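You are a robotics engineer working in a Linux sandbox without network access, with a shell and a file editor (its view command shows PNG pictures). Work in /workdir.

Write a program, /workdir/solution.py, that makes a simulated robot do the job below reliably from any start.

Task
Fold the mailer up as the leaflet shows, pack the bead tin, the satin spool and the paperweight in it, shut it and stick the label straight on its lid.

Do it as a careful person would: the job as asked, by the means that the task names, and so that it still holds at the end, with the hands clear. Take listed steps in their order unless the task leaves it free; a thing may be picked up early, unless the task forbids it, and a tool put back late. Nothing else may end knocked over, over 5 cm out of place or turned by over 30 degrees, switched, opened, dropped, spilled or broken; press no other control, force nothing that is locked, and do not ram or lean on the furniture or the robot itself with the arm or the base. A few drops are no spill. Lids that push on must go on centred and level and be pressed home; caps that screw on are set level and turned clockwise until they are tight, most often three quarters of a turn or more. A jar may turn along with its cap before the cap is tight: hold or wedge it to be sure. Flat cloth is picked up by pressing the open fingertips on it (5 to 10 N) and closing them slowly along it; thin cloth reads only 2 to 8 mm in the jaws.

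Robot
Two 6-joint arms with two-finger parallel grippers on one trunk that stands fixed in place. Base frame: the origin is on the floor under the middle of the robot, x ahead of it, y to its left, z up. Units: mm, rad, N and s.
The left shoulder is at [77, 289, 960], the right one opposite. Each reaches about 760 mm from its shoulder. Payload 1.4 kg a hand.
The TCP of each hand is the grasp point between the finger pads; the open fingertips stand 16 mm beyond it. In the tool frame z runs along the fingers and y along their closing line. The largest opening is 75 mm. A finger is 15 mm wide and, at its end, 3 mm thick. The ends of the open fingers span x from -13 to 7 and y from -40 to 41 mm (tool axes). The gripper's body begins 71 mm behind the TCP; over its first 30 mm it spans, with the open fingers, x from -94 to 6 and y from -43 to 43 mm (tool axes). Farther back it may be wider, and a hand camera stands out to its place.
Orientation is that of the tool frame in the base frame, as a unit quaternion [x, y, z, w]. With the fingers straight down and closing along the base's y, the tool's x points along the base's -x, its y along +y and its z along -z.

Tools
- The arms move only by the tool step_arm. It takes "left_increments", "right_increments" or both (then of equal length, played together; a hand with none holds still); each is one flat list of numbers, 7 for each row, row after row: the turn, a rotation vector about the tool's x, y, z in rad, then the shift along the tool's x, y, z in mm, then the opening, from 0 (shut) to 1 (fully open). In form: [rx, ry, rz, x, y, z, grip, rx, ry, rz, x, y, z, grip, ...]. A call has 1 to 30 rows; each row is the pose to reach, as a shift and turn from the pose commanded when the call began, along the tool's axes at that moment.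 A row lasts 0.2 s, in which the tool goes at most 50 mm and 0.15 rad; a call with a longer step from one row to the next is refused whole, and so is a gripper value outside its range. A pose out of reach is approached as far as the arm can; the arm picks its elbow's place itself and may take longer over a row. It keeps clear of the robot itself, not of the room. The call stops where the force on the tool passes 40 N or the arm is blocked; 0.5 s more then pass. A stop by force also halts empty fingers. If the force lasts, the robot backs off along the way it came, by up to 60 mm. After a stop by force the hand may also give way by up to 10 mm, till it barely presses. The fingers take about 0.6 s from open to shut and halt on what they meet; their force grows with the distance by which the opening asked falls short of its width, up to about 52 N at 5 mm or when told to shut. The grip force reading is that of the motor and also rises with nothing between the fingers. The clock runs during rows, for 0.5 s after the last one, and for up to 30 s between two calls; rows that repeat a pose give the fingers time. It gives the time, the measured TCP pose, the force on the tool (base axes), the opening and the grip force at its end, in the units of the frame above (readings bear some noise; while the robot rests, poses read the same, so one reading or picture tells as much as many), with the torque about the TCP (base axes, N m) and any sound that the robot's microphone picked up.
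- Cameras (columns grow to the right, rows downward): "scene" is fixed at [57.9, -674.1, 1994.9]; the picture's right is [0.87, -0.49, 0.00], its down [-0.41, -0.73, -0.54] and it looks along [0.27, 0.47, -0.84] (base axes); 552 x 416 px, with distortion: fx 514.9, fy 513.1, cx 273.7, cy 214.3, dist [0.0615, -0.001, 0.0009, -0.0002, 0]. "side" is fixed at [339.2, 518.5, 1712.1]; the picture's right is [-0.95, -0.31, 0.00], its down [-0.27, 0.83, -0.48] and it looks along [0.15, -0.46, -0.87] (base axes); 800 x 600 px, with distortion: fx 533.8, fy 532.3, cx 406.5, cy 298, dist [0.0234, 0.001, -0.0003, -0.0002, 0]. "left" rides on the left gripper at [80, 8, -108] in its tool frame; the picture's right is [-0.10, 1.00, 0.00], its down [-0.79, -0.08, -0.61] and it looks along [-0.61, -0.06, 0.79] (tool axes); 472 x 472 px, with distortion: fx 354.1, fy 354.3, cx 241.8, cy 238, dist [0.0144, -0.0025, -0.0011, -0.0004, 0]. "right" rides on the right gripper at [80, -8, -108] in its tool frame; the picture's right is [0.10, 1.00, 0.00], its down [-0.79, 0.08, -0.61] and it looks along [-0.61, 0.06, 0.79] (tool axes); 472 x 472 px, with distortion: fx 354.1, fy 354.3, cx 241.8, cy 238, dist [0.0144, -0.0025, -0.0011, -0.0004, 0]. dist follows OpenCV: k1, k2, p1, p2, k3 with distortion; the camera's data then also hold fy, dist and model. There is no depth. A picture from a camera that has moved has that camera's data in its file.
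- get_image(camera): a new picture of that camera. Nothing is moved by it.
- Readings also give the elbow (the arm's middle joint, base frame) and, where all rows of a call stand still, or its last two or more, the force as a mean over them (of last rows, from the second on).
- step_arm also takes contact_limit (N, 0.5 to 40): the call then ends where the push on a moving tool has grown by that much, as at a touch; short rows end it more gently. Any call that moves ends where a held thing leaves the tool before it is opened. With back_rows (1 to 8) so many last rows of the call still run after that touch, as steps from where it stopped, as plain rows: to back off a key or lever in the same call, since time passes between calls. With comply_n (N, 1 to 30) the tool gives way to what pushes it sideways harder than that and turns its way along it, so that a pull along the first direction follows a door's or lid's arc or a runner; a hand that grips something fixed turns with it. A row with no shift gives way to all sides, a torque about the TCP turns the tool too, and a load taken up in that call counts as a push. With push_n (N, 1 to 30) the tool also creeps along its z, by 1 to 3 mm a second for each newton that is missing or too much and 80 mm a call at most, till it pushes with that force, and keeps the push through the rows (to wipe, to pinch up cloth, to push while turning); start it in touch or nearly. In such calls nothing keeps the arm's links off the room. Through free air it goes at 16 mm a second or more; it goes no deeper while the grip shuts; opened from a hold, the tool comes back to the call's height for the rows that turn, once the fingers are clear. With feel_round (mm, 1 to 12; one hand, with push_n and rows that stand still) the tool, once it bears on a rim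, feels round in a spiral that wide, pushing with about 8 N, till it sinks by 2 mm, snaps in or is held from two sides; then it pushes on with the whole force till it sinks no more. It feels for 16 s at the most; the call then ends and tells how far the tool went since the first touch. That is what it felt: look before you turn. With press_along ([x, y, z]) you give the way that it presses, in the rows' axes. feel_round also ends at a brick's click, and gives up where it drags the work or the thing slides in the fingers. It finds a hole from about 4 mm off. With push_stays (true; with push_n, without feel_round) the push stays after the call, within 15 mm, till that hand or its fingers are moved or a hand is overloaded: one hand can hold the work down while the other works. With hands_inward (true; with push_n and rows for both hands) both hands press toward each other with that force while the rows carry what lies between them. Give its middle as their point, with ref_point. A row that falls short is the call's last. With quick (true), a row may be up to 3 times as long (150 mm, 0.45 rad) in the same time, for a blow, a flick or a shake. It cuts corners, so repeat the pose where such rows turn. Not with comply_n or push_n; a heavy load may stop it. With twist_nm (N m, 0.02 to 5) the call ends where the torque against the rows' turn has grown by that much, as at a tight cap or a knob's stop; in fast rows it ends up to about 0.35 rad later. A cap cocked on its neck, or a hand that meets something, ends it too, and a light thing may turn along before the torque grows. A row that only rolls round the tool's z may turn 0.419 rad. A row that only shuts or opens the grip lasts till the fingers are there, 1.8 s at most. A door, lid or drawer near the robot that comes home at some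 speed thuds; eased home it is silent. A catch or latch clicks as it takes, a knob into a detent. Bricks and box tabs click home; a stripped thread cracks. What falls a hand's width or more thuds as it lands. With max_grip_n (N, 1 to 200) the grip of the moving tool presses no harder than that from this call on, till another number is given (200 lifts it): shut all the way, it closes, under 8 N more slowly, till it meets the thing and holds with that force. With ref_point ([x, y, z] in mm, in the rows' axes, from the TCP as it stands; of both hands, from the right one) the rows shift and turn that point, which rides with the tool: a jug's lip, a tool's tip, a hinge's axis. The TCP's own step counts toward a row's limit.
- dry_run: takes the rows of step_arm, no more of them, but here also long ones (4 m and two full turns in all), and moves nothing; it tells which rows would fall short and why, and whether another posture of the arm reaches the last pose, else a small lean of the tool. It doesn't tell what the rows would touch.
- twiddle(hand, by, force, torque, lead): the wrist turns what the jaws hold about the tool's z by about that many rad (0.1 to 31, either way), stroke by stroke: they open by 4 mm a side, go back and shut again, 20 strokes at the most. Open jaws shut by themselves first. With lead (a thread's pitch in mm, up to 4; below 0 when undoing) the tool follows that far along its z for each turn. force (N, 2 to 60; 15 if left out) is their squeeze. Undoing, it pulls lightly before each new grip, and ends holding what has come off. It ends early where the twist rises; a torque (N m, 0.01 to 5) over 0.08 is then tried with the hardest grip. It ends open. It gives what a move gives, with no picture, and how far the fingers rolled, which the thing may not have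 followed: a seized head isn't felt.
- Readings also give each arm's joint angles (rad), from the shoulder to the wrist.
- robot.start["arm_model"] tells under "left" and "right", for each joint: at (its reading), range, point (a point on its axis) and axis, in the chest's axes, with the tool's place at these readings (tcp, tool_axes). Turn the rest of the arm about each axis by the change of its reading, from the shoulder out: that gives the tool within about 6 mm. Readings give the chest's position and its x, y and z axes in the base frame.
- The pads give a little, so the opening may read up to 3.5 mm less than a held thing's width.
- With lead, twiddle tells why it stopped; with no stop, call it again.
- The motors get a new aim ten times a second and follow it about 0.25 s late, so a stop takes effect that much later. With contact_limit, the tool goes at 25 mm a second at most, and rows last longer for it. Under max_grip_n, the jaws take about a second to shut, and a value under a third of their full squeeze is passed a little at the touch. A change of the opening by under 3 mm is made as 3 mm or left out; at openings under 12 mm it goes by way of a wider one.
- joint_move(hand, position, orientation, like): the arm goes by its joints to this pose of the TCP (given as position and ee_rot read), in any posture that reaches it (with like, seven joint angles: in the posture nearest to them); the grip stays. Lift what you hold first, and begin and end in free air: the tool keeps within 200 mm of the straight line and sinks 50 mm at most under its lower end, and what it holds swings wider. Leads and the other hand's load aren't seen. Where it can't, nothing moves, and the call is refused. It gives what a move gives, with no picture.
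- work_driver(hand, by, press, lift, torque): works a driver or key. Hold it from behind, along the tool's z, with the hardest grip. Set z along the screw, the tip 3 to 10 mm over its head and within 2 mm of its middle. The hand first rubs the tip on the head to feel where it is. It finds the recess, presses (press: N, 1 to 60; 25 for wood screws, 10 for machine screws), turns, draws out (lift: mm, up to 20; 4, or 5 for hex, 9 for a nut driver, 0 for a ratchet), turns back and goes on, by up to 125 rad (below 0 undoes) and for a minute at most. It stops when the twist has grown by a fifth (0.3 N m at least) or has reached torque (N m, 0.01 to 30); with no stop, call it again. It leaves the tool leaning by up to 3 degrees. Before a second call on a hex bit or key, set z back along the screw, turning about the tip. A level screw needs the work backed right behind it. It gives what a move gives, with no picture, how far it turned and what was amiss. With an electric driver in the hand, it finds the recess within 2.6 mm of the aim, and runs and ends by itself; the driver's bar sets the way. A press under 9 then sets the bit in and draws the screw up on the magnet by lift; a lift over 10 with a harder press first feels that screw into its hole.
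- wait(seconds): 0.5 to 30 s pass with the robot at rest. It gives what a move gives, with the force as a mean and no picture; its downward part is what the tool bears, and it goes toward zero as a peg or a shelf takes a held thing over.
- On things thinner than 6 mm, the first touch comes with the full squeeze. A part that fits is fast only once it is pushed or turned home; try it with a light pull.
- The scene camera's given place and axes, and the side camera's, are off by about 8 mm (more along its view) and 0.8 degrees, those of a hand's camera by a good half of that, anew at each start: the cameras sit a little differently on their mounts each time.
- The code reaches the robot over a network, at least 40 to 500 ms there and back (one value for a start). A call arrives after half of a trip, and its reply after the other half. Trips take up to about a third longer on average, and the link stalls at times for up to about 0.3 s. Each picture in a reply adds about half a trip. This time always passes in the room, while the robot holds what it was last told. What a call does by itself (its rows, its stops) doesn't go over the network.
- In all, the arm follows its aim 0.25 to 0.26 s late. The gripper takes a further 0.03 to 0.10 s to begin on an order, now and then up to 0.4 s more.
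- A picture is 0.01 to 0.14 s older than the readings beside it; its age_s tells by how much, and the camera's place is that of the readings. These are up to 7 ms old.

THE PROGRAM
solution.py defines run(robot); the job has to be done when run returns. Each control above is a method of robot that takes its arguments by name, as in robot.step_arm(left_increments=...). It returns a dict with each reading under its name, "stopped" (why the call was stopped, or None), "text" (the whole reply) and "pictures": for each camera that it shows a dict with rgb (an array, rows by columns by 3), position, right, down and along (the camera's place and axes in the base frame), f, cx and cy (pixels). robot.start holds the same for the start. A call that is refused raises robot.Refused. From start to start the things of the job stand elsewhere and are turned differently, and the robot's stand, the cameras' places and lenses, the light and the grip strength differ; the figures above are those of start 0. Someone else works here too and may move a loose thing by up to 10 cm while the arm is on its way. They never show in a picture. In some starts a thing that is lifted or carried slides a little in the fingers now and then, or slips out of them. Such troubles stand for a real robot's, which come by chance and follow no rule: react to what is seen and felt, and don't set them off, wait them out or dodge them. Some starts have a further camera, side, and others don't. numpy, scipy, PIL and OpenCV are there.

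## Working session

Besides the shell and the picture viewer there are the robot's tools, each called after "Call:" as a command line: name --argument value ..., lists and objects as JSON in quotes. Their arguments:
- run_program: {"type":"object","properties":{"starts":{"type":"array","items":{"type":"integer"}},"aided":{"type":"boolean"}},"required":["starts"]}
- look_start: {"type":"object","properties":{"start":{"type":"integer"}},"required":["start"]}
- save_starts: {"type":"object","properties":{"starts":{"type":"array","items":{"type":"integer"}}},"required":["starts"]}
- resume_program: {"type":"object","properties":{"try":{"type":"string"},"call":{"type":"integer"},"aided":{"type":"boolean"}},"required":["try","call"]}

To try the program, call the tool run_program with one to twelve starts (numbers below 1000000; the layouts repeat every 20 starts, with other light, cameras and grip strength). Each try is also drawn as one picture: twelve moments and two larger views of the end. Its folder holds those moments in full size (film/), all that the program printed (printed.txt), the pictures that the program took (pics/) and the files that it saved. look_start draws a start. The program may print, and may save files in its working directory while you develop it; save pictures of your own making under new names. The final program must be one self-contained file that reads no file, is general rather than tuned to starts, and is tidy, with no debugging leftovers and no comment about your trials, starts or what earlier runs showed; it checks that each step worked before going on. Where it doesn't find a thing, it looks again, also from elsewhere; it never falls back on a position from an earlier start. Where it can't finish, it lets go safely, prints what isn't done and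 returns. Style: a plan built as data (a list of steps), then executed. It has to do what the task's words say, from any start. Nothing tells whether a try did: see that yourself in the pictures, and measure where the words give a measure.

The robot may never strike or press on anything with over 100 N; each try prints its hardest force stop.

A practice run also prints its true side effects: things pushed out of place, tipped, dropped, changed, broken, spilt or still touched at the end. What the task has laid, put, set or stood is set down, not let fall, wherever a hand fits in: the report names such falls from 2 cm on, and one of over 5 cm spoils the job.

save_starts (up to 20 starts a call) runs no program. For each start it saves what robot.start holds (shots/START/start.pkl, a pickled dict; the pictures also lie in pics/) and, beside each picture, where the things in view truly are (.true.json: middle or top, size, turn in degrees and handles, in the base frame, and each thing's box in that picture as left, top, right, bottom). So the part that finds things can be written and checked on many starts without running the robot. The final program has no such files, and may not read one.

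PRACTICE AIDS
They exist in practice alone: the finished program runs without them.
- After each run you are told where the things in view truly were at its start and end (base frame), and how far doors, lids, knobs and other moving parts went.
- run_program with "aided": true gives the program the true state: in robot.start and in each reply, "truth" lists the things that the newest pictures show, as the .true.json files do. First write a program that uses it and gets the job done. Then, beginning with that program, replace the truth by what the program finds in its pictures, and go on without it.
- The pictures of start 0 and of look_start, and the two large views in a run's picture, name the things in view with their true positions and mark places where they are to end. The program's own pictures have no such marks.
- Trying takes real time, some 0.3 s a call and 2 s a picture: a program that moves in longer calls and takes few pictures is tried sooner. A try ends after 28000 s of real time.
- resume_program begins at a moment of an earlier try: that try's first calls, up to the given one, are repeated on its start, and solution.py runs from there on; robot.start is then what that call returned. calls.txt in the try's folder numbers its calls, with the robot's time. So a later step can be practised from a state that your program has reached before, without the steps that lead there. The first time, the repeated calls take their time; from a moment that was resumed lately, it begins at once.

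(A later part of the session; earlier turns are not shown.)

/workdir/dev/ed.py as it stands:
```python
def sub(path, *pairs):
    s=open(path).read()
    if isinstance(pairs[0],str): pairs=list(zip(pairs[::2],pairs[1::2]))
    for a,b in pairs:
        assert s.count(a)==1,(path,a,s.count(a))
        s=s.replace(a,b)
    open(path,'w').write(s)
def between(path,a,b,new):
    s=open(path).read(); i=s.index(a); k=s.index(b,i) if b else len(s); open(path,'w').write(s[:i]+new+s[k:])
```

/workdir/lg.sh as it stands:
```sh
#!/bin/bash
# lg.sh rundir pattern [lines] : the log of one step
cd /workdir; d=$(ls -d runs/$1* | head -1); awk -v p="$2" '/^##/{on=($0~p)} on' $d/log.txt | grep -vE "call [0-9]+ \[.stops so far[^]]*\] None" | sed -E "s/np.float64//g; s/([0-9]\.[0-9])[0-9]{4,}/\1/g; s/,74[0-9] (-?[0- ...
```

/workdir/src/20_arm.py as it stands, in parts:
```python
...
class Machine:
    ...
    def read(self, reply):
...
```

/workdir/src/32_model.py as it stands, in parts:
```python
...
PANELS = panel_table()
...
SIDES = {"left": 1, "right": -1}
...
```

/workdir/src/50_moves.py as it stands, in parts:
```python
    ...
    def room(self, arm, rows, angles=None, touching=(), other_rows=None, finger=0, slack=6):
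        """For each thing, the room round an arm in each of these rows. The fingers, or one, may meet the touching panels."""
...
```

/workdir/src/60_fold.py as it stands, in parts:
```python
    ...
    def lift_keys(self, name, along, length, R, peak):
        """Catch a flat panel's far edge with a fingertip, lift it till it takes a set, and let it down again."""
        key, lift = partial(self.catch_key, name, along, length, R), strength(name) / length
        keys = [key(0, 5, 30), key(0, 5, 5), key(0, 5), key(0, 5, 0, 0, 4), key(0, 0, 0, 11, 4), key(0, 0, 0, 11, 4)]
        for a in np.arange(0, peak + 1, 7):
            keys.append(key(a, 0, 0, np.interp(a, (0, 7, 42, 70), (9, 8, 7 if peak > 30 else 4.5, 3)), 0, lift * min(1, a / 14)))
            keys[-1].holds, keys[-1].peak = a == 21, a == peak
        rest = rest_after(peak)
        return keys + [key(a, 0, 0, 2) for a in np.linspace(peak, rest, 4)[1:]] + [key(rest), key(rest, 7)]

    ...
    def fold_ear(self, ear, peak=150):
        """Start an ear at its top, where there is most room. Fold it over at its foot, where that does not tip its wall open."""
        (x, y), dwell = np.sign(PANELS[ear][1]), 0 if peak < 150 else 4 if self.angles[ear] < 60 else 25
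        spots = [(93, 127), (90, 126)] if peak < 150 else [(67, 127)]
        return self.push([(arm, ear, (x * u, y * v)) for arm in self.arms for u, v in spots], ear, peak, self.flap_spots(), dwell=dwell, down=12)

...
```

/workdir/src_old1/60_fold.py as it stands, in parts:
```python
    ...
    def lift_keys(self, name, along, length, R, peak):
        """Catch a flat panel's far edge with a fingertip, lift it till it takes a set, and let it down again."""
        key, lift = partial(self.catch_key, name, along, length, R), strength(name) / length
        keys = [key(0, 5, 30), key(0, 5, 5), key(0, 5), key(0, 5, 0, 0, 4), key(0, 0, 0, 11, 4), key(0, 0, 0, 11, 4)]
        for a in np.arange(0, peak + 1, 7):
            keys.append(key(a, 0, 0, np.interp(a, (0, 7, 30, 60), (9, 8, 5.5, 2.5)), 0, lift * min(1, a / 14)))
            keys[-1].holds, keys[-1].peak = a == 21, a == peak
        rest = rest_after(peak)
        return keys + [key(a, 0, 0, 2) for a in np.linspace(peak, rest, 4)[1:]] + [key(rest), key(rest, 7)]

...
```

```bash
cd /workdir && for s in 64 74 79 78 70 66 48 71 60 62 76; do echo "=== $s"; W=200 X='^ (look|lag|slide)|^ *pin | pin [lr] |option|best_key' ./lg.sh 094_start$s 'start the (right|left) back ear' 26; done | cut -c1-170
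```

```text
=== 64
## start the right back ear 0 call 271
 push right back ear 88 [(987.1), (63.2), (5.4), (5.3)] 6.0 ('right back ear', (0, 0), (12.3)) ('right', ((7.5), 'stand'), 'slant', [17, 2, 2, 1, 1, 2])
276 [-29] r at[81.6 -116.7 38.1] err[0.1 -0.9 -0.3] felt[-0. 0. 0.1] | M366,136 -29 Rbe=-28.1
280 [65] r at[32.5 -100. 43.9] err[17.3 7.5 8.5] felt[-3.1 1.5 -1.1] | M362,138,745 -30 t2 Riw=2.9 Low=2.5 Rwt=3.8 Row=-9.2 Rbe=25.9
281 [88] r at[14.9 -88.3 41.6] err[15.5 7.8 12.1] felt[-2.3 1.5 -1.5] | M351,144 -34 Low=0.3 Rwt=1.0 Row=-1.2 bw=118.5 Rbe=4.8
282 off | M351,144 -34 Riw=1.0 Row=0.0 Rbe=3.4
 state fw=89 bw=94 Lfe=-11 Lbe=-30 Rfe=-17
## start the right back ear 1 call 291
 push right back ear 88 [(2.5), (3.4), (7.1), (10.4)] 7.4 ('right back ear', (0, 0), (13.2)) ('right', ((8.4), 'right lid wing'), 'slant', [30, 8, 15, 10, 12])
296 [4] r at[59.4 -127.2 40.5] err[-0.5 0.5 -0.1] felt[-0. 0.3 0.2] | M351,144 -34 
299 [52] r at[31.4 -117.2 39.4] err[17. -2. 2.8] felt[-3.8 2.3 -0.7] | M350,144,745 -34 t2 Riw=2.2 Low=2.1 Rwt=3.7 Row=-8.1 Rbe=21.3
300 [52] r at[29.1 -117. 38.8] err[21.4 -2.9 3.2] felt[-4.4 3.1 -1.7] | M349,145,745 -34 t2 
302 [88] r at[7.6 -75.8 44.8] err[-4.5 7.4 4.9] felt[0.4 0.4 0.1] | M345,165 -43 Low=-0.1 Rwt=0.8 Row=0.0 bw=92.6 Rbe=3.0 Rlidwg=93.9
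303 off | M345,165 -43 Riw=1.0 Rbe=-3.3 Rlidwg=46.7
 state fw=88 bw=79 Lfe=-12 Lbe=-29 Llidwg=-6 Rfe=-17 Rbe=-3 Rlidwg=45
## start the right back ear 2 call 312
 push right back ear 88 [(13.5), (21.0), (1.5), (2.0)] 1.9 ('right back ear', (0, 0), (12.8)) ('right', ((19.5), 'paperweight'), 'slant', [11, 2, 1, 1, 2])
 shift [390. 150.] -10 drag 0
316 pinched l at[-57.1 -0.3 40.3] err[-1.3 0.5 -1.6] felt[-0.1 -0.3 1.2] op2.2 | M342,165 -42 fw=88.0 bw=78.4
317 dragged l at[-17.4 -0.9 41.1] err[0.1 0.4 -0.9] felt[-0.4 -0.3 1.3] op2.2 | M384,166,742 -10 t1 bw=79.4
 state fw=86 bw=80 Lfe=-10 Lbe=-30 Llidwg=-7 Rfe=-17 Rlidwg=47
 push right back ear 88 [(15.6), (23.4), (1.5), (1.9)] 1.9 ('right back ear', (0, 0), (12.8)) ('right', ((19.4), 'right lid wing'), 'slant', [9, 2, 1, 1, 2])
330 [-2] r at[71.4 -127.4 36.1] err[0.6 -0.7 -1.6] felt[-0.1 -0.2 0.3] | M384,166 -10 
334 [88] r at[20. -90.4 44.3] err[4.3 0.5 -0.1] felt[-1.1 -0.5 1.4] | M384,166,743 -10 t1 Low=0.9 Row=-2.1 Rbe=84.0
335 off | M384,166 -10 Row=-0.7 Rbe=41.5
 state fw=86 bw=93 Lfe=-10 Lbe=-30 Llidwg=-7 Rfe=-17 Rbe=42 Rlidwg=46
=== 74
## start the right back ear 0 call 255
 push right back ear 88 [(6.7), (83.4), (5.4), (6.0)] 6.0 ('right back ear', (0, 0), (12.5)) ('right', ((5.8), 'right lid wing'), 'slant', [17, 1, 1, 2, 1, 0])
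260 [-14] r at[74.8 -124.1 38.5] err[0.2 -0.7 -1. ] felt[0.1 -0.4 0.9] | M354,92 -25 Rbe=-11.5
264 [77] r at[23.5 -91.1 48.1] err[15.3 10.2 10.3] felt[-2.9 0.8 -1.9] | M352,93 -26 Row=-1.7 Rbe=3.5 Rwt=1.0
265 [88] r at[14.6 -87.7 43.7] err[12.3 9.3 9.4] felt[-2.2 0.6 -1.7] | M352,93 -26 Row=-0.0 Rbe=-1.7
266 off | M352,93 -26 Riw=1.2 Rbe=2.7
 state fw=93 bw=88 Lfe=-20 Lbe=-15 Rfe=-29 Rbe=4
## start the right back ear 1 call 275
 push right back ear 88 [(2.0), (4.6), (5.7), (7.3)] 6.0 ('right back ear', (0, 0), (13.2)) ('right', ((8.0), 'right lid wing'), 'slant', [33, 11, 2, 2, 16])
280 [5] r at[64.5 -125.8 44.3] err[0.4 2.1 4.5] felt[0.8 2.4 -3.2] | M352,93 -26 Rlidwg=-0.3
283 [52] r at[33.4 -117.1 41.6] err[16.1 -0.3 3.9] felt[-3.7 1.7 -0.7] | M351,93,744 -26 t2 Low=1.5 Row=-5.8 Rbe=16.5 Rwt=2.7
284 [52] r at[29.3 -117. 41.6] err[17.5 -1.3 4.4] felt[-3.7 3. -2.1] | M349,94,744 -27 t2 
286 off | M349,97 -27 Low=-0.0 Row=0.0 Rbe=2.6 Rwt=1.3 Rlidwg=-1.4
 state fw=93 bw=88 Lfe=-20 Lbe=-15 Rfe=-29 Rbe=4
## start the right back ear 2 call 294
 push right back ear 88 [(3.0), (57.0), (0.8), (1.2)] 1.2 ('right back ear', (0, 0), (12.8)) ('right', ((21.8), 'right lid wing'), 'slant', [23, 2, 1, 1, 2])
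 shift [390. 100.] -10 slide 0
 state fw=91 bw=84 Lfe=-20 Lbe=-16 Rfe=-27
 push right back ear 88 [(45.4), (45.7), (1.1), (1.2)] 1.8 ('right back ear', (0, 0), (12.2)) ('right', ((12.5), 'right lid wing'), 'slant', [4, 2, 1, 1, 2])
318 [4] r at[63.3 -128.1 37.5] err[0. -0.6 -1.8] felt[-0.5 -0.8 0.5] | M382,107 -12 Riw=0.1 Rbe=4.8 Rwt=-0.1
322 [76] r at[37.1 -108.9 51.6] err[31.6 -12.9 15. ] felt[-0.7 9.3 -8.2] | M382,108,744 -12 t1 Low=1.3 Row=-5.0 Riw=1.4 Rbe=17.8 Rwt=3.1
323 [76] r at[37.1 -104.4 51.5] err[34.2 -16.8 14. ] felt[-0.7 9.3 -8.5] | M383,112,744 -12 t1 
324 [76] r at[36.1 -100.8 51.5] err[34.9 -18.8 13.3] felt[-0.7 9.5 -8.5] | M383,115,744 -12 t2 
325 [88] r at[32.4 -92.4 50.9] err[34.6 -23. 12. ] felt[0.3 10.8 -9.8] | M384,124,744 -13 t1 
326 off | M378,124 -16 Low=-0.0 Row=-0.1 Rbe=2.6 Rwt=1.3
 state fw=91 bw=88 Lfe=-20 Lbe=-16 Rfe=-26
=== 79
## start the right back ear 0 call 330
 push right back ear 88 [(976.0), (978.3), (2.3), (2.1)] 2.8 ('right back ear', (0, 0), (12.0)) ('right', ((13.1), 'right lid wing'), 'slant', [2, 1, 1, 1, 1, 1])
335 [-23] r at[75.5 -121.9 36. ] err[-0.6 -2.2 -1.7] felt[0.1 0.4 0. ] | M389,191 -22 Rbe=-20.8
339 [66] r at[30.5 -100.1 47.8] err[15.8 6.5 12.7] felt[-2.7 1.2 -1.7] | M385,193,745 -24 t2 Low=2.2 Rbe=21.4 Row=-8.0 Rwt=3.4 Riw=2.4
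340 [88] r at[15.9 -87.3 38.9] err[14.6 5.5 11.2] felt[-1.9 1.4 -1.1] | M374,197 -27 Low=-0.0 bw=121.0 Rbe=1.7 Row=0.1 Rwt=1.1
341 off | M374,197 -27 Rbe=2.9 Riw=1.2
 off aim right [-0.8 1.7 -14.6 13.3 -0.8 -0.7]
 state fw=90 bw=91 Lfe=-5 Lbe=-25 Rfe=-19 Rbe=4
## start the right back ear 1 call 349
 push right back ear 88 [(0.7), (0.9), (4.5), (6.3)] 4.9 ('right back ear', (0, 0), (13.1)) ('right', ((6.8), 'table'), 'slant', [2, 2, 1, 1, 1])
354 [5] r at[57.7 -129.2 37.5] err[0.6 -1.6 -2.7] felt[-0.1 0.2 0.2] | M374,197 -27 Rbe=4.0
358 [88] r at[13.4 -89.7 39.8] err[13.3 5.1 7.7] felt[-1.8 0.5 -0.8] | M359,204 -31 Row=-1.0
359 off | M358,204 -31 Rbe=3.0 Row=0.0
 state fw=90 bw=92 Lfe=-6 Lbe=-24 Rfe=-19
## start the right back ear 2 call 368
 push right back ear 88 [(1.9), (4.8), (0.7), (0.8)] 1.1 ('right back ear', (0, 0), (13.1)) ('right', ((21.4), 'right lid wing'), 'slant', [22, 2, 1, 1, 2])
 shift [390. 200.] -10 drag 0
373 pinched l at[-53.5 15. 41.8] err[1. -0.2 -0.9] felt[-0.4 0.5 1. ] op2.5 | M359,204 -31 
374 dragged l at[-8.9 20.6 41.4] err[-0.8 1. -1.3] felt[0.3 -0.2 -0.6] op2.5 | M412,203 -9 bw=87.9
 state fw=89 bw=88 Lfe=-5 Lbe=-25 Rfe=-18
 push right back ear 88 [(2.1), (4.8), (0.8), (0.8)] 1.3 ('right back ear', (0, 0), (12.7)) ('right', ((21.8), 'right lid wing'), 'slant', [2, 1, 1, 1, 1])
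387 [4] r at[60. -127.9 36.4] err[0.1 -0.5 -3.5] felt[-0.1 -0.1 0.2] | M411,203 -9 
391 [88] r at[18.3 -89. 48.7] err[16.1 3.4 15.2] felt[-2.1 0.7 -1. ] | M406,203,744 -10 t1 Low=1.3 Rbe=7.3 Row=-4.8
392 off | M406,203 -10 Low=-0.0 Rbe=2.7 Row=-0.0
 state fw=89 bw=91 Lfe=-5 Lbe=-24 Rfe=-18 Rbe=8
## start the right back ear 3 call 400
=== 78
## start the right back ear 0 call 247
 push right back ear 88 [(59.9), (82.3), (3.1), (3.3)] 3.6 ('right back ear', (0, 0), (12.7)) ('right', ((12.0), 'right lid wing'), 'slant', [18, 2, 2, 1, 1, 0])
252 [-15] r at[75.9 -124.1 39.6] err[0.3 -1.1 0.2] felt[-0.1 1.2 -0.7] | M376,37 -33 Rbe=-12.4
256 [54] r at[30.7 -112.1 43.8] err[10.9 1.7 2.6] felt[-2.8 2.4 -0.5] | M375,38,746 -33 t3 Low=2.6 Row=-9.7 Rwt=3.9 Riw=3.2 Rbe=21.3
257 [77] r at[25.3 -94.9 47. ] err[19. 6. 7.4] felt[-3.5 2.3 -1.4] | M372,40,746 -34 t3 Rbe=18.7
258 [88] r at[13.1 -88.3 43.8] err[12.6 6.6 6.9] felt[-1.7 0.7 -0.1] | M372,41 -34 Low=0.1 Row=-0.5 Rwt=1.3 Rbe=0.7
259 off | M372,41 -34 Riw=1.3 Rbe=4.4
 state fw=88 bw=89 Lfe=-5 Lbe=-18 Rfe=-13 Rbe=5
## start the right back ear 1 call 268
 push right back ear 88 [(973.7), (4.2), (5.0), (6.2)] 5.2 ('right back ear', (0, 0), (13.8)) ('right', ((8.4), 'right lid wing'), 'slant', [31, 10, 2, 2, 15])
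273 [6] r at[62.2 -127.7 39.9] err[0.5 0.3 -0.1] felt[0.1 0.4 -1.1] | M374,41 -34 Rbe=5.4 Rlidwg=0.8
276 [53] r at[30.9 -117.9 40.6] err[13.5 -6.3 0.1] felt[-3. 4.4 -1.9] | M373,42,745 -34 t3 Low=2.6 Row=-9.6 Rwt=4.0 Riw=3.0 Rbe=25.8
277 [53] r at[29.3 -116.9 40.5] err[16.3 -7.3 -0. ] felt[-3.6 4.4 -1.8] | M372,43,746 -34 t3 Row=-10.8
279 off | M371,47 -36 Low=-0.0 Row=-0.1 Rwt=1.3 Riw=1.3 Rbe=9.7 Rlidwg=-1.4
 state fw=88 bw=89 tuck=3 Lfe=-5 Lbe=-17 Rfe=-12 Rbe=9
## start the right back ear 2 call 287
 push right back ear 88 [(33.2), (123.3), (0.5), (0.6)] 0.9 ('right back ear', (0, 0), (12.9)) ('right', ((28.0), 'board'), 'slant', [15, 2, 1, 1, 2])
 shift [390. 60.] -10 drag 0
292 pinched r at[-55.3 -3.9 37.3] err[1. -2.3 -4.1] felt[-0.1 0.2 1.2] op2.3 | M371,47 -36 fw=87.6
293 dragged r at[-38.7 -9.6 38.6] err[-0.8 -2. -2.8] felt[0.1 0.1 0.5] op2.3 | M389,55,743 -11 t1 bw=86.9
 state fw=86 bw=86 Lfe=-4 Lbe=-17 Rfe=-11 Rbe=9
 push right back ear 88 [(59.1), (128.6), (0.5), (0.6)] 0.9 ('right back ear', (0, 0), (13.1)) ('right', ((27.4), 'board'), 'slant', [16, 2, 1, 1, 2])
308 [10] r at[59.3 -128.2 38.8] err[0.7 -0.2 -1.1] felt[-0.3 -0.8 0.7] | M389,55 -11 Rbe=11.4
311 [54] r at[34.4 -115.8 45.8] err[15.1 -3.3 6.1] felt[-2.7 3.7 -1.8] | M389,55,745 -11 t2 Low=2.1 Row=-7.8 Rwt=3.2 Riw=2.5 Rbe=28.0
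313 [77] r at[28.8 -99.7 45.3] err[27.3 -6.9 7. ] felt[-3.8 5.3 -1.9] | M382,58,745 -14 t2 
314 [88] r at[22.7 -84.3 48.5] err[24. -2.3 9.4] felt[-3.5 2.1 -0.9] | M375,60,744 -17 t2 Row=-5.4 Rwt=1.7 bw=111.0 Rbe=17.8
=== 70
## start the right back ear 0 call 310
 push right back ear 88 [(85.9), (169.2), (4.5), (6.4)] 4.9 ('right back ear', (0, 0), (12.8)) ('right', ((14.3), 'board'), 'slant', [23, 2, 1, 1, 1, 2])
315 [-23] r at[77.7 -119.5 40.1] err[-1.4 0.1 -0.6] felt[-0.2 -1.1 0.5] | M362,26 -28 Rbe=-20.2
319 [66] r at[29.7 -102.3 45.1] err[13.2 3.9 7.2] felt[-3.1 3.4 -2.7] | M360,28,746 -29 t3 Low=3.0 Row=-11.0 Rbe=22.7 Rwt=4.5 Riw=3.5
320 [88] r at[13.7 -90.6 41.8] err[12. 3.8 8.2] felt[-1.8 1.9 -1.1] | M357,29 -30 Low=-0.0 Row=-0.0 Rbe=0.1 Rwt=1.2
321 off | M356,29 -30 Rbe=2.9 Riw=1.2
 state fw=88 bw=91 Lfe=-5 Lbe=-24 Rfe=-13 Rbe=4
## start the right back ear 1 call 330
 push right back ear 88 [(976.7), (978.3), (4.5), (6.9)] 4.8 ('right back ear', (0, 0), (13.1)) ('right', ((11.3), 'stand'), 'slant', [3, 1, 1, 1, 2])
335 [5] r at[57.6 -127.7 41.1] err[0.2 -0.2 0.9] felt[0. -1. 1.] | M357,29 -30 Rbe=5.5
339 [88] r at[7. -89.6 42.4] err[7.4 5.7 10.5] felt[-0.7 3.3 -3.2] | M347,34 -32 Rbe=-0.1
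340 off | M347,34 -32 Rbe=2.9
 state fw=88 bw=92 Lfe=-5 Lbe=-23 Rfe=-13
## start the right back ear 2 call 350
 push right back ear 88 [(84.3), (122.2), (0.7), (0.9)] 1.1 ('right back ear', (0, 0), (12.9)) ('right', ((21.4), 'right lid wing'), 'slant', [21, 2, 1, 1, 2])
 shift [400. 60.] -10 slide 0
 state fw=87 bw=87 Lfe=-5 Lbe=-24 Rfe=-12
 push right back ear 88 [(86.9), (121.6), (1.1), (1.3)] 1.4 ('right back ear', (0, 0), (13.3)) ('right', ((24.3), 'right lid wing'), 'slant', [21, 2, 1, 1, 2])
376 [4] r at[62.4 -129.6 39.8] err[-0.9 -2. 0.2] felt[-0.1 0.5 -0.3] | M383,46 -15 Rbe=6.3 Rwt=-0.2 Riw=0.2
380 [88] r at[30.7 -98. 43.9] err[27.9 -8.2 4.8] felt[-3.3 6.9 -2.7] | M377,48,745 -17 t3 Low=2.5 Row=-8.5 Rbe=43.9 Rwt=2.7
381 [88] r at[31.1 -96.7 42.8] err[31.1 -11.4 3.2] felt[-3.6 8.2 -3.1] | M377,49,745 -17 t2 
382 [88] r at[31.8 -94.5 42.4] err[32.1 -13. 1.8] felt[-4. 7.9 -1.9] | M376,49,745 -17 t2 
383 [88] r at[23.7 -86.7 43.6] err[24.2 -7.5 2.3] felt[-3.2 4.7 -0.9] | M366,55,745 -21 t2 bw=100.6
384 off | M363,55 -22 Low=0.0 Row=-0.4 Rbe=22.8 Rwt=1.3 Riw=1.3
 state fw=90 bw=91 Lfe=-5 Lbe=-23 Rfe=-13 Rbe=23
## start the left back ear 0 call 413
=== 66
## start the right back ear 0 call 288
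 push right back ear 88 [(144.8), (137.4), (2.5), (2.9)] 3.3 ('right back ear', (0, 0), (11.8)) ('right', ((18.7), 'right lid wing'), 'slant', [12, 2, 2, 2, 1, 1])
293 [-34] r at[79.6 -113.8 41.5] err[-1.8 1.2 -1. ] felt[-0. -1.4 0.5] | M377,32 -25 Rbe=-30.7
297 [55] r at[34.7 -115.9 41.3] err[11.6 -1.3 2.9] felt[-2.5 3.5 -2. ] | M377,33,745 -26 t2 Riw=2.1 Rwt=3.3 Row=-7.4 Rbe=28.8 Low=2.0
298 [55] r at[31.8 -114.5 41.2] err[18.9 -0.9 5.6] felt[-3.6 3.9 -2.4] | M376,33,746 -26 t3 Rwt=4.3 Row=-10.0
299 [55] r at[28.7 -114.2 41.4] err[24. -0.6 8.4] felt[-4.2 4.9 -3.3] | M375,34,746 -26 t3 
301 [88] r at[11.9 -94.3 34.2] err[17.5 -4.7 1.2] felt[-2.6 4.4 -1. ] | M360,48,745 -33 t2 Rwt=3.3 Row=-8.1
302 off | M358,48 -34 Riw=1.2 Rwt=1.2 Row=-0.0 Rbe=4.0 Low=-0.1
 state fw=88 bw=96 Lfe=-4 Lbe=-34 Rfe=-14
## start the right back ear 1 call 311
 push right back ear 88 [(2.0), (5.0), (7.7), (11.2)] 8.1 ('right back ear', (0, 0), (13.1)) ('right', ((7.9), 'right lid wing'), 'slant', [29, 7, 14, 10, 10])
316 [2] r at[59.6 -127. 40.4] err[0.6 0.5 -0.5] felt[-0.6 -1.3 1.4] | M358,48 -34 
319 [51] r at[29.6 -117.5 37.4] err[17.9 -2.5 2.5] felt[-4.2 1.9 -0.6] | M358,49,746 -35 t3 Riw=2.8 Rwt=4.9 Row=-10.4 Rbe=22.3 Low=2.7
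320 [51] r at[25.8 -117.2 37.5] err[20.5 -3.4 3.1] felt[-4.5 2.7 -1.3] | M356,50,746 -35 t3 
322 [76] r at[0.8 -94.2 38.1] err[-10. -3. -3.5] felt[2.5 3.3 -2.4] | M363,69,746 -39 t3 Riw=1.1 Rwt=0.2 Row=-0.9 Rbe=2.7 Lwt=1.6 Rlidwg=64.0
323 [88] r at[4. -85.1 38.7] err[-10.9 3. -0.8] felt[2.4 1.9 -1.3] | M364,68,745 -39 t3 Rlidwg=74.1
324 off | M364,68 -39 Low=0.0 Rlidwg=35.5
 state fw=88 bw=93 Lfe=-3 Lbe=-34 Llidwg=7 Rfe=-14 Rlidwg=35
## start the right back ear 2 call 332
 push right back ear 88 [(140.6), (182.8), (0.9), (1.0)] 2.2 ('right back ear', (0, 0), (10.7)) ('right', ((19.2), 'right lid wing'), 'slant', [21, 2, 1, 1, 2])
 shift [390. 50.] -10 drag 0
336 pinched r at[-55.2 -35.3 40.4] err[-1. 0.2 -0.2] felt[-0.1 0. -0.2] op2.5 | M364,66 -39 Row=0.0 fw=87.9 bw=92.6
337 dragged r at[8.7 -51.9 40. ] err[-1.7 1.4 -0.6] felt[0.2 0.2 -1. ] op2.5 | M398,45 -10 bw=90.3
 state fw=87 bw=90 Lfe=-3 Lbe=-34 Llidwg=8 Rfe=-12 Rlidwg=35
 push right back ear 88 [(149.8), (169.8), (0.8), (0.9)] 1.6 ('right back ear', (0, 0), (12.0)) ('right', ((20.8), 'right lid wing'), 'slant', [21, 2, 1, 1, 2])
350 [3] r at[61. -127.4 39. ] err[-1. 0.1 -1. ] felt[-0.5 -1. 0.6] | M397,45 -11 Rbe=6.0
=== 48
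## start the right back ear 0 call 305
 push right back ear 88 [(5.4), (54.7), (2.7), (2.6)] 3.0 ('right back ear', (0, 0), (12.7)) ('right', ((12.3), 'right lid wing'), 'slant', [20, 2, 1, 1, 1, 0])
310 [-19] r at[76.6 -121.7 35. ] err[-0.5 -1.2 -2.1] felt[-0. -0.1 0.2] | M372,137 -24 Rbe=-16.2
314 [76] r at[22.7 -95.3 40. ] err[10.4 3.7 5.6] felt[-1.6 1.5 -0.7] | M354,145 -29 Rbe=18.2 Row=-1.8 Rwt=0.9
315 [88] r at[15.5 -86.7 38.4] err[10.8 4.7 6.1] felt[-1.5 0.5 -0.8] | M350,146 -30 bw=110.5 Rbe=2.6 Row=0.0
316 off | M350,146 -30 
 state fw=86 bw=90 Lfe=-11 Lbe=-20
## start the right back ear 1 call 325
 push right back ear 88 [(4.1), (5.9), (6.1), (8.2)] 6.2 ('right back ear', (0, 0), (13.9)) ('right', ((7.8), 'right lid wing'), 'slant', [31, 10, 2, 2, 14])
330 [4] r at[63.4 -125. 43.5] err[1. 2.7 3.3] felt[0.1 0.4 -1.4] | M351,146 -30 Rlidwg=1.8
334 [88] r at[9.8 -84.5 49.6] err[2.3 4.8 13.6] felt[1.7 6.4 -6.9] | M342,167,750 -36 t6 Low=5.7 Rlidwg=-38.0 Rbe=9.8 Row=-5.8
335 off | M341,167 -36 Low=-0.0 Rlidwg=-17.5 Rbe=2.6 Row=-0.0 Riw=0.9
 state fw=87 bw=89 Lfe=-12 Lbe=-19 Rlidwg=-17
## start the right back ear 2 call 343
 push right back ear 88 [(1.5), (3.7), (0.6), (0.7)] 1.1 ('right back ear', (0, 0), (12.8)) ('right', ((19.2), 'right lid wing'), 'slant', [5, 2, 1, 1, 2])
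 shift [390. 160.] -10 drag 0
347 pinched l at[-56.4 49.8 42.4] err[0.3 -0.4 0.7] felt[0. 0.2 0.2] op2.5 | M340,167 -36 fw=86.6 lid=-0.6
348 dragged l at[-23.1 15.6 42.5] err[-0.4 0.8 0.8] felt[0.4 -0.2 -1.3] op2.5 | M378,136 -9 bw=85.3
 state fw=85 bw=85 Lfe=-11 Lbe=-20 Rlidwg=-17
 push right back ear 88 [(2.1), (3.4), (0.5), (0.6)] 0.9 ('right back ear', (0, 0), (13.1)) ('right', ((20.5), 'right inner wall'), 'slant', [7, 1, 1, 1, 2])
361 [3] r at[62.9 -128.5 37.9] err[-0.1 -1. -1.6] felt[-0. 0.3 -0.3] | M378,136 -9 
365 [88] r at[14.1 -90.6 43. ] err[10.1 3.3 7.3] felt[-1.4 0.7 -0.5] | M375,136 -10 Rbe=-0.3
366 off | M375,136 -10 Rbe=2.4
 state fw=85 bw=90 Lfe=-11 Lbe=-20 Rlidwg=-18
## start the right back ear 3 call 374
 push right back ear 88 [(1.4), (3.6), (0.6), (0.7)] 1.1 ('right back ear', (0, 0), (12.8)) ('right', ((19.5), 'right lid wing'), 'slant', [4, 2, 1, 1, 1])
=== 71
## start the right back ear 0 call 289
 push right back ear 88 [(81.8), (1016.7), (2.1), (3.0)] 2.7 ('right back ear', (0, 0), (12.3)) ('right', ((11.1), 'right lid wing'), 'slant', [25, 2, 1, 1, 1, 1])
294 [-23] r at[79.5 -118.8 40.3] err[-0.6 0.4 -0.3] felt[-0. 0.2 -0.2] | M369,71 -21 Rbe=-21.0
298 [66] r at[30.3 -103.7 44. ] err[16.1 3.5 6.6] felt[-3. 1.7 -1.9] | M364,73,745 -22 t2 Riw=2.7 Rwt=4.0 Row=-9.2 Low=2.4 Rbe=22.5
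299 [88] r at[15.7 -84.8 42.5] err[16.7 6.5 8.4] felt[-2.4 -1. -0.7] | M363,73 -22 Rwt=1.2 Row=-0.0 Low=-0.0 Rbe=-0.9
300 off | M363,73 -22 Riw=1.1 Rbe=2.8
 state fw=90 bw=91 Lfe=-6 Lbe=-24 Rfe=-20 Rbe=5
## start the right back ear 1 call 309
 push right back ear 88 [(3.1), (5.1), (0.9), (1.0)] 1.2 ('right back ear', (0, 0), (13.5)) ('right', ((23.0), 'right lid wing'), 'slant', [18, 2, 1, 1, 2])
314 [6] r at[58.8 -129. 39.2] err[0.3 -1.3 -1. ] felt[0.1 0.7 -0.2] | M363,73 -22 Rbe=4.1
318 [88] r at[13.1 -90.3 42.4] err[0.9 1.6 1.8] felt[0.2 1.3 0.2] | M363,73 -22 Row=-1.8 Rbe=87.4
319 off | M363,73 -22 Row=-0.6 Rbe=42.6
 state fw=90 bw=91 Lfe=-6 Lbe=-24 Rfe=-19 Rbe=42
## start the left back ear 0 call 350
 push left back ear 88 [(6.0), (8.2), (300.0), inf] 7.0 ('left back ear', (0, 0), (11.2)) ('left', ((9.1), 'left lid wing'), 'slant', [41, 16, 2, 1, 1, 1])
356 [-24] l at[83.4 119.5 35.1] err[-0.1 -0.5 -1.7] felt[-0.2 -0.1 0.1] | M363,73 -22 Lbe=-19.4
360 [66] l at[24.8 107.6 46.7] err[1.1 -2. -0. ] felt[-1. -1. 0.5] | M363,73,743 -22 t1 Row=0.7 Lbe=62.2
361 [88] l at[15.3 92.3 44.6] err[-1.1 -0.9 -1. ] felt[0.3 -1.3 -0.3] | M363,73,743 -22 t1 Lbe=89.3
362 off | M363,73 -22 Lbe=44.3
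 state fw=90 bw=92 Lfe=-5 Lbe=45 Rfe=-19 Rbe=84
=== 60
## start the right back ear 0 call 310
 push right back ear 88 [(5.6), (9.9), (2.0), (2.3)] 2.6 ('right back ear', (0, 0), (12.2)) ('right', ((19.9), 'stand'), 'slant', [7, 2, 1, 1, 2])
315 [-6] r at[64.5 -126.7 39.6] err[-0.6 -0.7 -0.8] felt[-0.1 -1.1 0.9] | M384,56 -29 Rbe=-2.0
319 [88] r at[12.5 -90.8 38.5] err[0.7 2.4 1.6] felt[-0.1 0.4 0.4] | M383,56 -29 Rbe=84.8
320 off | M383,56 -29 Rbe=37.0
 state fw=87 bw=91 lid=7 Lbe=-24 Rfe=-10 Rbe=37
## start the left back ear 0 call 348
 push left back ear 88 [(65.9), (85.8), (234.9), inf] 66.7 ('left back ear', (0, 0), (11.8)) ('left', ((-14.8), 'left lid wing'), 'slant', [52, 17, 2, 2, 2, 2])
 push left back ear 88 [(5.4), (8.4), (1426.4), inf] 6.0 ('left back ear', (0, 0), (12.3)) ('left', ((8.3), 'feeder'), 'slant', [29, 20, 2, 1, 2, 5])
 shift [385. 60.] 8 slide 0
 state fw=86 bw=82 lid=7 Lfe=-3 Lbe=-23 Rfe=-10 Rbe=85
 push left back ear 88 [(3.8), (4.6), inf, inf] 4.3 ('left back ear', (0, 0), (12.5)) ('left', ((10.5), 'feeder'), 'slant', [24, 2, 2, 1, 2, 2])
372 [-23] l at[86.5 119. 34.2] err[0.4 -0.2 -1.7] felt[0.3 -0.4 -0.4] | M397,60 1 Lbe=-21.2
376 [66] l at[24.3 107.4 45.3] err[-0.4 -1.3 0.8] felt[-1. -0.9 0.2] | M397,60 1 Lbe=62.4
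377 [88] l at[17.7 92.3 44.9] err[-0.7 -0.7 -0.1] felt[-0.7 -0.5 0.5] | M397,60 1 Lbe=87.8
378 off | M397,60 1 Lbe=43.4
 state fw=86 bw=92 lid=6 Lfe=-3 Lbe=43 Rfe=-10 Rbe=85
=== 62
## start the right back ear 0 call 308
 push right back ear 88 [(3.6), (5.2), (4.3), (4.7)] 4.9 ('right back ear', (0, 0), (12.5)) ('right', ((9.6), 'right lid wing'), 'slant', [16, 21, 14, 2, 13, 0])
313 [-13] r at[74.2 -125. 37. ] err[-0.2 -1.1 -2. ] felt[0. -0.5 0.3] | M371,151 -28 Rbe=-11.2
317 [77] r at[23.9 -105.3 43.6] err[7. -1.6 4.4] felt[-0.7 3.6 -2.7] | M371,151,743 -28 t1 Low=0.9 Rlidwg=1.2 Rbe=5.4 Row=-3.3 Rwt=1.3
318 [77] r at[20.9 -104.4 43.5] err[9.2 -4.1 5.3] felt[-0.7 4.9 -3.9] | M370,152,743 -28 t1 Row=-4.2
319 [88] r at[14.7 -98.1 42.5] err[8.5 -9.1 5.2] felt[1.5 9.9 -8.1] | M371,159,743 -30 t1 Rlidwg=-0.5
320 [88] r at[14.3 -96.4 42.3] err[8.6 -11.7 5.2] felt[1.6 10.7 -8.4] | M371,161,743 -30 t1 
321 [88] r at[13.7 -94. 42.2] err[8.1 -12.4 5.2] felt[1.8 11.3 -8.8] | M373,164,743 -31 t1 Rlidwg=-1.7 Rwt=2.6
322 off | M372,164 -31 Low=-0.1 Rlidwg=1.5 Rbe=2.2 Row=0.0 Rwt=1.3 Riw=1.3
 off aim right [4.8 -7.8 13.2 -8.9 1.6 0. ]
 state fw=87 bw=87 Lfe=-3 Lbe=-16 Rfe=-12 Rbe=5
## start the right back ear 1 call 330
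 push right back ear 88 [(0.8), (1.0), (5.0), (5.6)] 5.1 ('right back ear', (0, 0), (14.4)) ('right', ((7.8), 'right lid wing'), 'slant', [33, 11, 2, 4, 16])
335 [6] r at[63.5 -126.5 42.7] err[-0.3 1.6 3.1] felt[0.4 1.6 -1.9] | M373,163 -31 
338 [53] r at[32.7 -118.4 40.1] err[12.5 -3.5 0.5] felt[-2.7 2.9 -1.3] | M372,164,744 -31 t2 Low=1.6 Rlidwg=-2.8 Rbe=15.5 Row=-5.8 Rwt=2.4
339 [53] r at[29.9 -117.9 40.5] err[14.3 -5.3 -0.2] felt[-2.8 3.6 -2.1] | M371,164,744 -31 t2 Rlidwg=-4.0
341 [76] r at[17.6 -107.7 42.9] err[17.4 -22.5 1.1] felt[1.1 12.2 -8. ] | M373,175,747 -33 t4 Low=3.6 Rlidwg=-8.3 Rbe=19.8 Row=-10.9 Riw=2.3
342 off | M372,175 -33 Low=-0.0 Rlidwg=-1.4 Rbe=2.6 Row=0.0 Rwt=1.3 Riw=1.3
 state fw=87 bw=87 Lfe=-4 Lbe=-15 Rfe=-13 Rbe=7
## start the right back ear 2 call 350
 push right back ear 88 [(1.6), (4.1), (0.5), (0.7)] 0.8 ('right back ear', (0, 0), (13.5)) ('right', ((22.0), 'stand'), 'slant', [17, 2, 1, 1, 2])
 shift [390. 160.] -10 slide 0
 state fw=86 bw=83 Lfe=-4 Lbe=-16 Rfe=-13 Rbe=3
 push right back ear 88 [(2.4), (4.5), (0.8), (0.9)] 1.1 ('right back ear', (0, 0), (13.2)) ('right', ((19.2), 'table'), 'slant', [13, 2, 1, 1, 2])
375 [4] r at[64.2 -128.1 37.9] err[-0.3 -0.6 -1.3] felt[-0.2 -0.6 0.2] | M371,163 -16 Rwt=-0.1 Riw=0.1
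379 [88] r at[30.9 -94.5 48.9] err[25.8 -2.4 7.2] felt[-3.3 3.9 -2. ] | M368,164,746 -17 t3 Low=2.9 Rbe=29.5 Row=-10.7 Rwt=4.2
=== 76
## start the right back ear 0 call 338
 push right back ear 88 [(69.4), (1003.1), (1.6), (1.8)] 2.1 ('right back ear', (0, 0), (12.8)) ('right', ((21.1), 'right lid wing'), 'slant', [13, 2, 1, 1, 1])
343 [-5] r at[67.4 -124.9 38.9] err[-2.2 1.2 -0.1] felt[0.3 -1. 0.7] | M371,17 -28 Rbe=0.0
347 [88] r at[33. -97.1 46.7] err[27. -3.1 7.3] felt[-3.8 6.5 -4. ] | M368,19,746 -29 t3 Low=3.1 Rwt=5.0 Row=-11.7 Rbe=29.6
348 [88] r at[34.4 -93.9 46.3] err[33. -3.8 7. ] felt[-5.1 5.6 -2.9] | M368,19,746 -29 t3 
349 [88] r at[33.6 -93.7 45.6] err[32.5 -5.5 5.6] felt[-4.9 5.9 -2.6] | M367,19,746 -30 t3 
350 off | M364,21 -31 Low=0.0 Rwt=1.3 Riw=1.3 Row=-0.2 Rbe=5.7
 state fw=88 bw=88 Lfe=-14 Lbe=-14 Rbe=7
## start the right back ear 1 call 358
 push right back ear 88 [(975.1), (4.7), (2.3), (3.3)] 2.5 ('right back ear', (0, 0), (13.5)) ('right', ((11.5), 'right lid wing'), 'slant', [1, 1, 1, 1, 2])
364 [7] r at[58.4 -128.9 40.5] err[1.1 -1.3 0.5] felt[-0.2 1.3 -0.6] | M364,21 -31 Rbe=7.8
368 [88] r at[14. -90.4 42.9] err[2.4 1.9 2.7] felt[0.1 1.7 -0. ] | M364,21 -31 Row=-1.8 Rbe=85.3
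369 off | M364,21 -31 Row=-0.5 Rbe=42.7
 state fw=88 bw=88 Lfe=-14 Lbe=-14 Rbe=42
## start the left back ear 0 call 400
 push left back ear 88 [(5.3), (7.4), (172.8), inf] 6.2 ('left back ear', (0, 0), (11.5)) ('left', ((11.7), 'left lid wing'), 'slant', [35, 12, 2, 2, 2, 0])
408 [-13] l at[75.9 122.7 34.9] err[-1.4 -1.4 -1.8] felt[-0. 0.1 0.4] | M364,21 -31 Lbe=-9.9
412 [77] l at[20.9 99.1 49.7] err[0.6 -3.4 0.3] felt[-0.9 -0.6 0.7] | M362,22,743 -30 t1 Row=1.0 Lbe=70.6
413 [88] l at[17.9 93.9 44.9] err[-0.3 -0.5 -2.3] felt[-0.4 -1.4 0.1] | M362,22,743 -30 t1 Lbe=83.0
414 [88] l at[17.5 91.2 46.2] err[-1.4 -1.4 -2.1] felt[-0.2 -1.1 0.3] | M362,22,743 -30 t1 Lbe=87.6
415 off | M362,22 -30 Row=-0.0 Lbe=45.3
 state fw=88 bw=88 Lfe=-14 Lbe=46 Rbe=84
```

```bash
cd /workdir && python3 - <<'P'
exec(open('dev/ed.py').read())
sub('src/60_fold.py', "np.interp(a, (0, 7, 42, 70), (9, 8, 7 if peak > 30 else 4.5, 3))", "np.interp(a, (0, 7, 30, 60), (9, 8, 5.5, 2.5))",
'''        """Start an ear at its top, where there is most room. Fold it over at its foot, where that does not tip its wall open."""
        (x, y), dwell = np.sign(PANELS[ear][1]), 0 if peak < 150 else 4 if self.angles[ear] < 60 else 25
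        spots = [(93, 127), (90, 126)] if peak < 150 else [(67, 127)]
''','''        """Push an ear at its foot, so as not to tip its wall. Its top, with more room, will do once the other ear props the wall."""
        (x, y), dwell = np.sign(PANELS[ear][1]), 0 if peak < 150 else 4 if self.angles[ear] < 60 else 25
        propped = max(self.angles[side + " back ear"] for side in SIDES) > 70
        spots = [(93, 127), (90, 126)] if peak < 150 and propped else [(67, 127)]
''')
P
ls -d runs/093* runs/094* | head -30; W=200 X='^ (look|lag|slide)|^ *pin | pin [lr] |option|best_key' ./lg.sh 093_start48 'crease the' 70
```

```text
runs/093_start31
runs/093_start34
runs/093_start38
runs/093_start41
runs/093_start43
runs/093_start44
runs/093_start46
runs/093_start48
runs/093_start49
runs/093_start50
runs/093_start55
runs/093_start59
runs/094_start48
runs/094_start60
runs/094_start62
runs/094_start64
runs/094_start66
runs/094_start69
runs/094_start70
runs/094_start71
runs/094_start74
runs/094_start76
runs/094_start78
runs/094_start79
## crease the right side 0 call 470
 stroke ['right inner wall'] ((4.9), 0) ((4.9), 'right lid wing') [(5, 'right lid wing', 0), (2, 'right lid wing', 2), (1, 'right lid wing', 1)]
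475 caught r at[-2.8 -204.1 27. ] err[-2.8 -0.7 1.9] felt[0.6 6.9 -1.4] op24.4 | M386,135 1 Row=2.3 Rwt=8.6 Riw=8.4
476 [35] r at[-2.9 -199.9 36.6] err[-2.9 -3.7 -1.6] felt[0.5 5.9 -1.1] op24.4 | M386,135 1 Row=3.7 Rwt=11.8 Riw=11.5
479 [77] r at[-0.8 -160.4 60.1] err[-1.3 10.3 -0.9] felt[-0.1 -0. -0. ] op23.8 | M386,135 1 Row=0.6 Rwt=-0.6 Riw=-0.7
480 off | M386,135 1 
 state fw=79 bw=82 Lfe=88 Lbe=85 Rfe=86 Rbe=88
## crease the right side 1 call 488
 stroke ['right inner wall'] ((5.3), 0) ((5.3), 'right lid wing') [(5, 'right lid wing', 0), (2, 'right lid wing', 2), (2, 'right lid wing', 1)]
493 caught r at[-1.5 -204.1 26.2] err[-1.5 -0.8 0.4] felt[0.3 7. -0.9] op24.9 | M386,135 1 Row=3.4 Rwt=7.2 Riw=6.8
494 [35] r at[-1.5 -198.7 39.8] err[-1.5 -2.6 0.9] felt[0.4 6. -2.3] op24.9 | M386,135 1 Row=5.6 Rwt=11.5 Riw=11.1
496 [49] r at[-1.3 -185.4 52.4] err[-3.2 -6.5 1.5] felt[0.7 5.1 -2.4] op24.6 | M386,135 1 Row=0.7 Rwt=30.1 Riw=16.9
498 [77] r at[-1.2 -158.6 67.2] err[-5. -7.3 5.5] felt[1.1 4.2 -3.3] op24.6 | M386,135 1 Rwt=55.6 Riw=18.2
499 off | M386,135 1 Rwt=25.4 Riw=6.0
 state fw=80 bw=82 Lfe=88 Lbe=85 Rfe=87 Rbe=88 Riw=36
## crease the left side 0 call 623
 stroke ['left inner wall'] ((-0.4), 0) ((1.4), 'left lid wing') [(4, 'left lid wing', 1), (1, 'left lid wing', 0), (-3, 'stand', 2)]
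 stroke ['left inner wall'] ((6.1), 2) ((6.1), 'left lid wing') [(6, 'left lid wing', 2), (4, 'left lid wing', 1), (1, 'left lid wing', 0)]
 shift [380. 60.] -20 drag 0
628 pinched l at[-54.6 0.4 42.1] err[0.2 1.3 0.9] felt[-0.3 -0.2 0.6] op2.7 | M392,97 21 
629 dragged l at[-83.5 -14.3 42.1] err[0.9 2.8 0.9] felt[-0.1 -0.4 0. ] op2.7 | M370,36 -18 
 state fw=87 bw=88 Lfe=88 Lbe=85 Rfe=90 Rbe=90 Row=90 Rwt=90 Riw=90
 stroke ['left inner wall'] ((6.2), 2) ((6.2), 'left lid wing') [(6, 'left lid wing', 2), (4, 'left lid wing', 1), (2, 'left lid wing', 0)]
642 caught l at[-12.6 206.6 22.5] err[-0.6 2.8 -1.2] felt[0.1 -7.4 0. ] op24.6 | M370,36 -18 Low=2.8 Lwt=6.2 Liw=5.9
643 [35] l at[-12.5 201.9 35.9] err[-0.5 4.8 -1.1] felt[0.3 -6.3 -1.2] op24.6 | M370,36 -18 Lwt=11.8 Liw=11.6
646 [77] l at[-14. 160.6 60. ] err[-5.3 -13.3 -2.9] felt[0.2 0.3 0.3] op24.2 | M370,36 -18 Low=0.8 Lwt=-0.8 Liw=-0.8
647 off | M370,36 -18 
 state fw=87 bw=88 Lfe=88 Lbe=85 Rfe=90 Rbe=90 Row=90 Rwt=90 Riw=90
## crease the left side 1 call 656
 stroke ['left inner wall'] ((6.0), 2) ((6.0), 'left lid wing') [(6, 'left lid wing', 2), (3, 'left lid wing', 1), (1, 'left lid wing', 0)]
661 caught l at[-13.4 205.3 25.6] err[-1.4 1.9 0.3] felt[0.3 -7.1 -1.2] op24.6 | M370,36 -18 Low=1.8 Lwt=8.6 Liw=8.6
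662 [35] l at[-13.3 200.2 37.6] err[-1.3 3.8 -0.9] felt[0.2 -6. -1.1] op24.5 | M370,35 -18 Lwt=13.7 Liw=13.6
665 [77] l at[-15.1 159.6 59.7] err[-5.3 -12.3 -4.2] felt[0.2 0.2 0.5] op23.9 | M371,36 -18 Low=0.8 Lwt=-0.8 Liw=-0.8
666 off | M371,36 -18 
 state fw=87 bw=88 Lfe=88 Lbe=85 Rfe=90 Rbe=90 Row=90 Rwt=90 Riw=90
## crease the left side 2 call 674
 stroke ['left inner wall'] ((6.2), 2) ((6.2), 'left lid wing') [(6, 'left lid wing', 2), (4, 'left lid wing', 1), (1, 'left lid wing', 0)]
679 caught l at[-14.2 205.7 25.6] err[-2.2 2.3 0.1] felt[0.4 -7.4 -0.6] op24.6 | M371,35 -18 Low=1.9 Lwt=8.3 Liw=8.2
680 [35] l at[-13.7 200.8 37.6] err[-1.7 4.5 -1.1] felt[0.4 -6.2 -1.3] op24.5 | M371,35 -18 Lwt=13.2 Liw=13.0
683 [77] l at[-12.5 159.9 61.1] err[-3.9 -12.1 -3.8] felt[0. 0.2 -0.1] op23.9 | M371,35 -18 Low=0.8 Lwt=-0.7 Liw=-0.6
684 off | M371,35 -18 
 state fw=87 bw=88 Lfe=88 Lbe=85 Rfe=90 Rbe=90 Row=90 Rwt=90 Riw=90
## crease the left side 3 call 693
 stroke ['left inner wall'] ((6.1), 2) ((6.1), 'left lid wing') [(6, 'left lid wing', 2), (3, 'left lid wing', 1), (1, 'left lid wing', 0)]
698 caught l at[-13.8 206.1 25.1] err[-1.8 2.8 -0.2] felt[0.3 -7.5 -0.5] op24.4 | M371,36 -18 Low=3.7 Lwt=6.4 Liw=6.1
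699 [35] l at[-13.8 200.7 36.8] err[-1.8 4.4 -1.7] felt[0.3 -6.2 -0.9] op24.4 | M371,36 -18 Low=2.3 Lwt=13.0 Liw=12.9
702 [77] l at[-13.8 159.6 61.3] err[-4. -12.3 -2.6] felt[0.1 0.1 -0.6] op23.8 | M371,36 -18 Low=0.8 Lwt=-0.8 Liw=-0.8
703 off | M371,36 -18 
 state fw=88 bw=88 Lfe=87 Lbe=85 Rfe=90 Rbe=90 Row=90 Rwt=90 Riw=90
## crease the left side 4 call 711
 stroke ['left inner wall'] ((6.2), 2) ((6.3), 'left lid wing') [(6, 'left lid wing', 2), (4, 'left lid wing', 1), (1, 'left lid wing', 0)]
 shift [385. 160.] -10 drag 0
716 pinched l at[-55.6 1.1 41.6] err[-0.3 1.8 -0.3] felt[-0.2 -0.3 0.4] op2.5 | M368,37 -19 
717 dragged l at[-80.8 83.9 41.4] err[0.2 0.4 -0.4] felt[-0. -0.2 -0.4] op2.5 | M373,131 -9 
 state fw=87 bw=88 Lfe=88 Lbe=85 Rfe=90 Rbe=90 Row=90 Rwt=90 Riw=90
 stroke ['left inner wall'] ((6.3), 2) ((6.3), 'left lid wing') [(6, 'left lid wing', 2), (4, 'left lid wing', 1), (1, 'left lid wing', 0)]
731 caught l at[-13.7 207.4 23.4] err[-1.7 3.9 -1.6] felt[0.3 -7.7 0.1] op24.2 | M373,131 -9 Low=3.5 Lwt=5.9 Liw=5.6
732 [35] l at[-13.8 201.3 37.6] err[-1.8 4.9 -0.6] felt[0.3 -6.4 -1.2] op24.2 | M373,131 -9 Low=2.2 Lwt=13.6 Liw=13.5
735 [77] l at[-12. 159.8 61.5] err[-4. -12.7 -2.6] felt[0.3 0.1 -1.3] op23.7 | M373,131 -9 Low=0.0 Lwt=0.6 Liw=-0.2
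736 off | M373,131 -9 
 state fw=87 bw=88 Lfe=88 Lbe=85 Rfe=90 Rbe=90 Row=90 Rwt=90 Riw=90
STOP could not crease the left side
```

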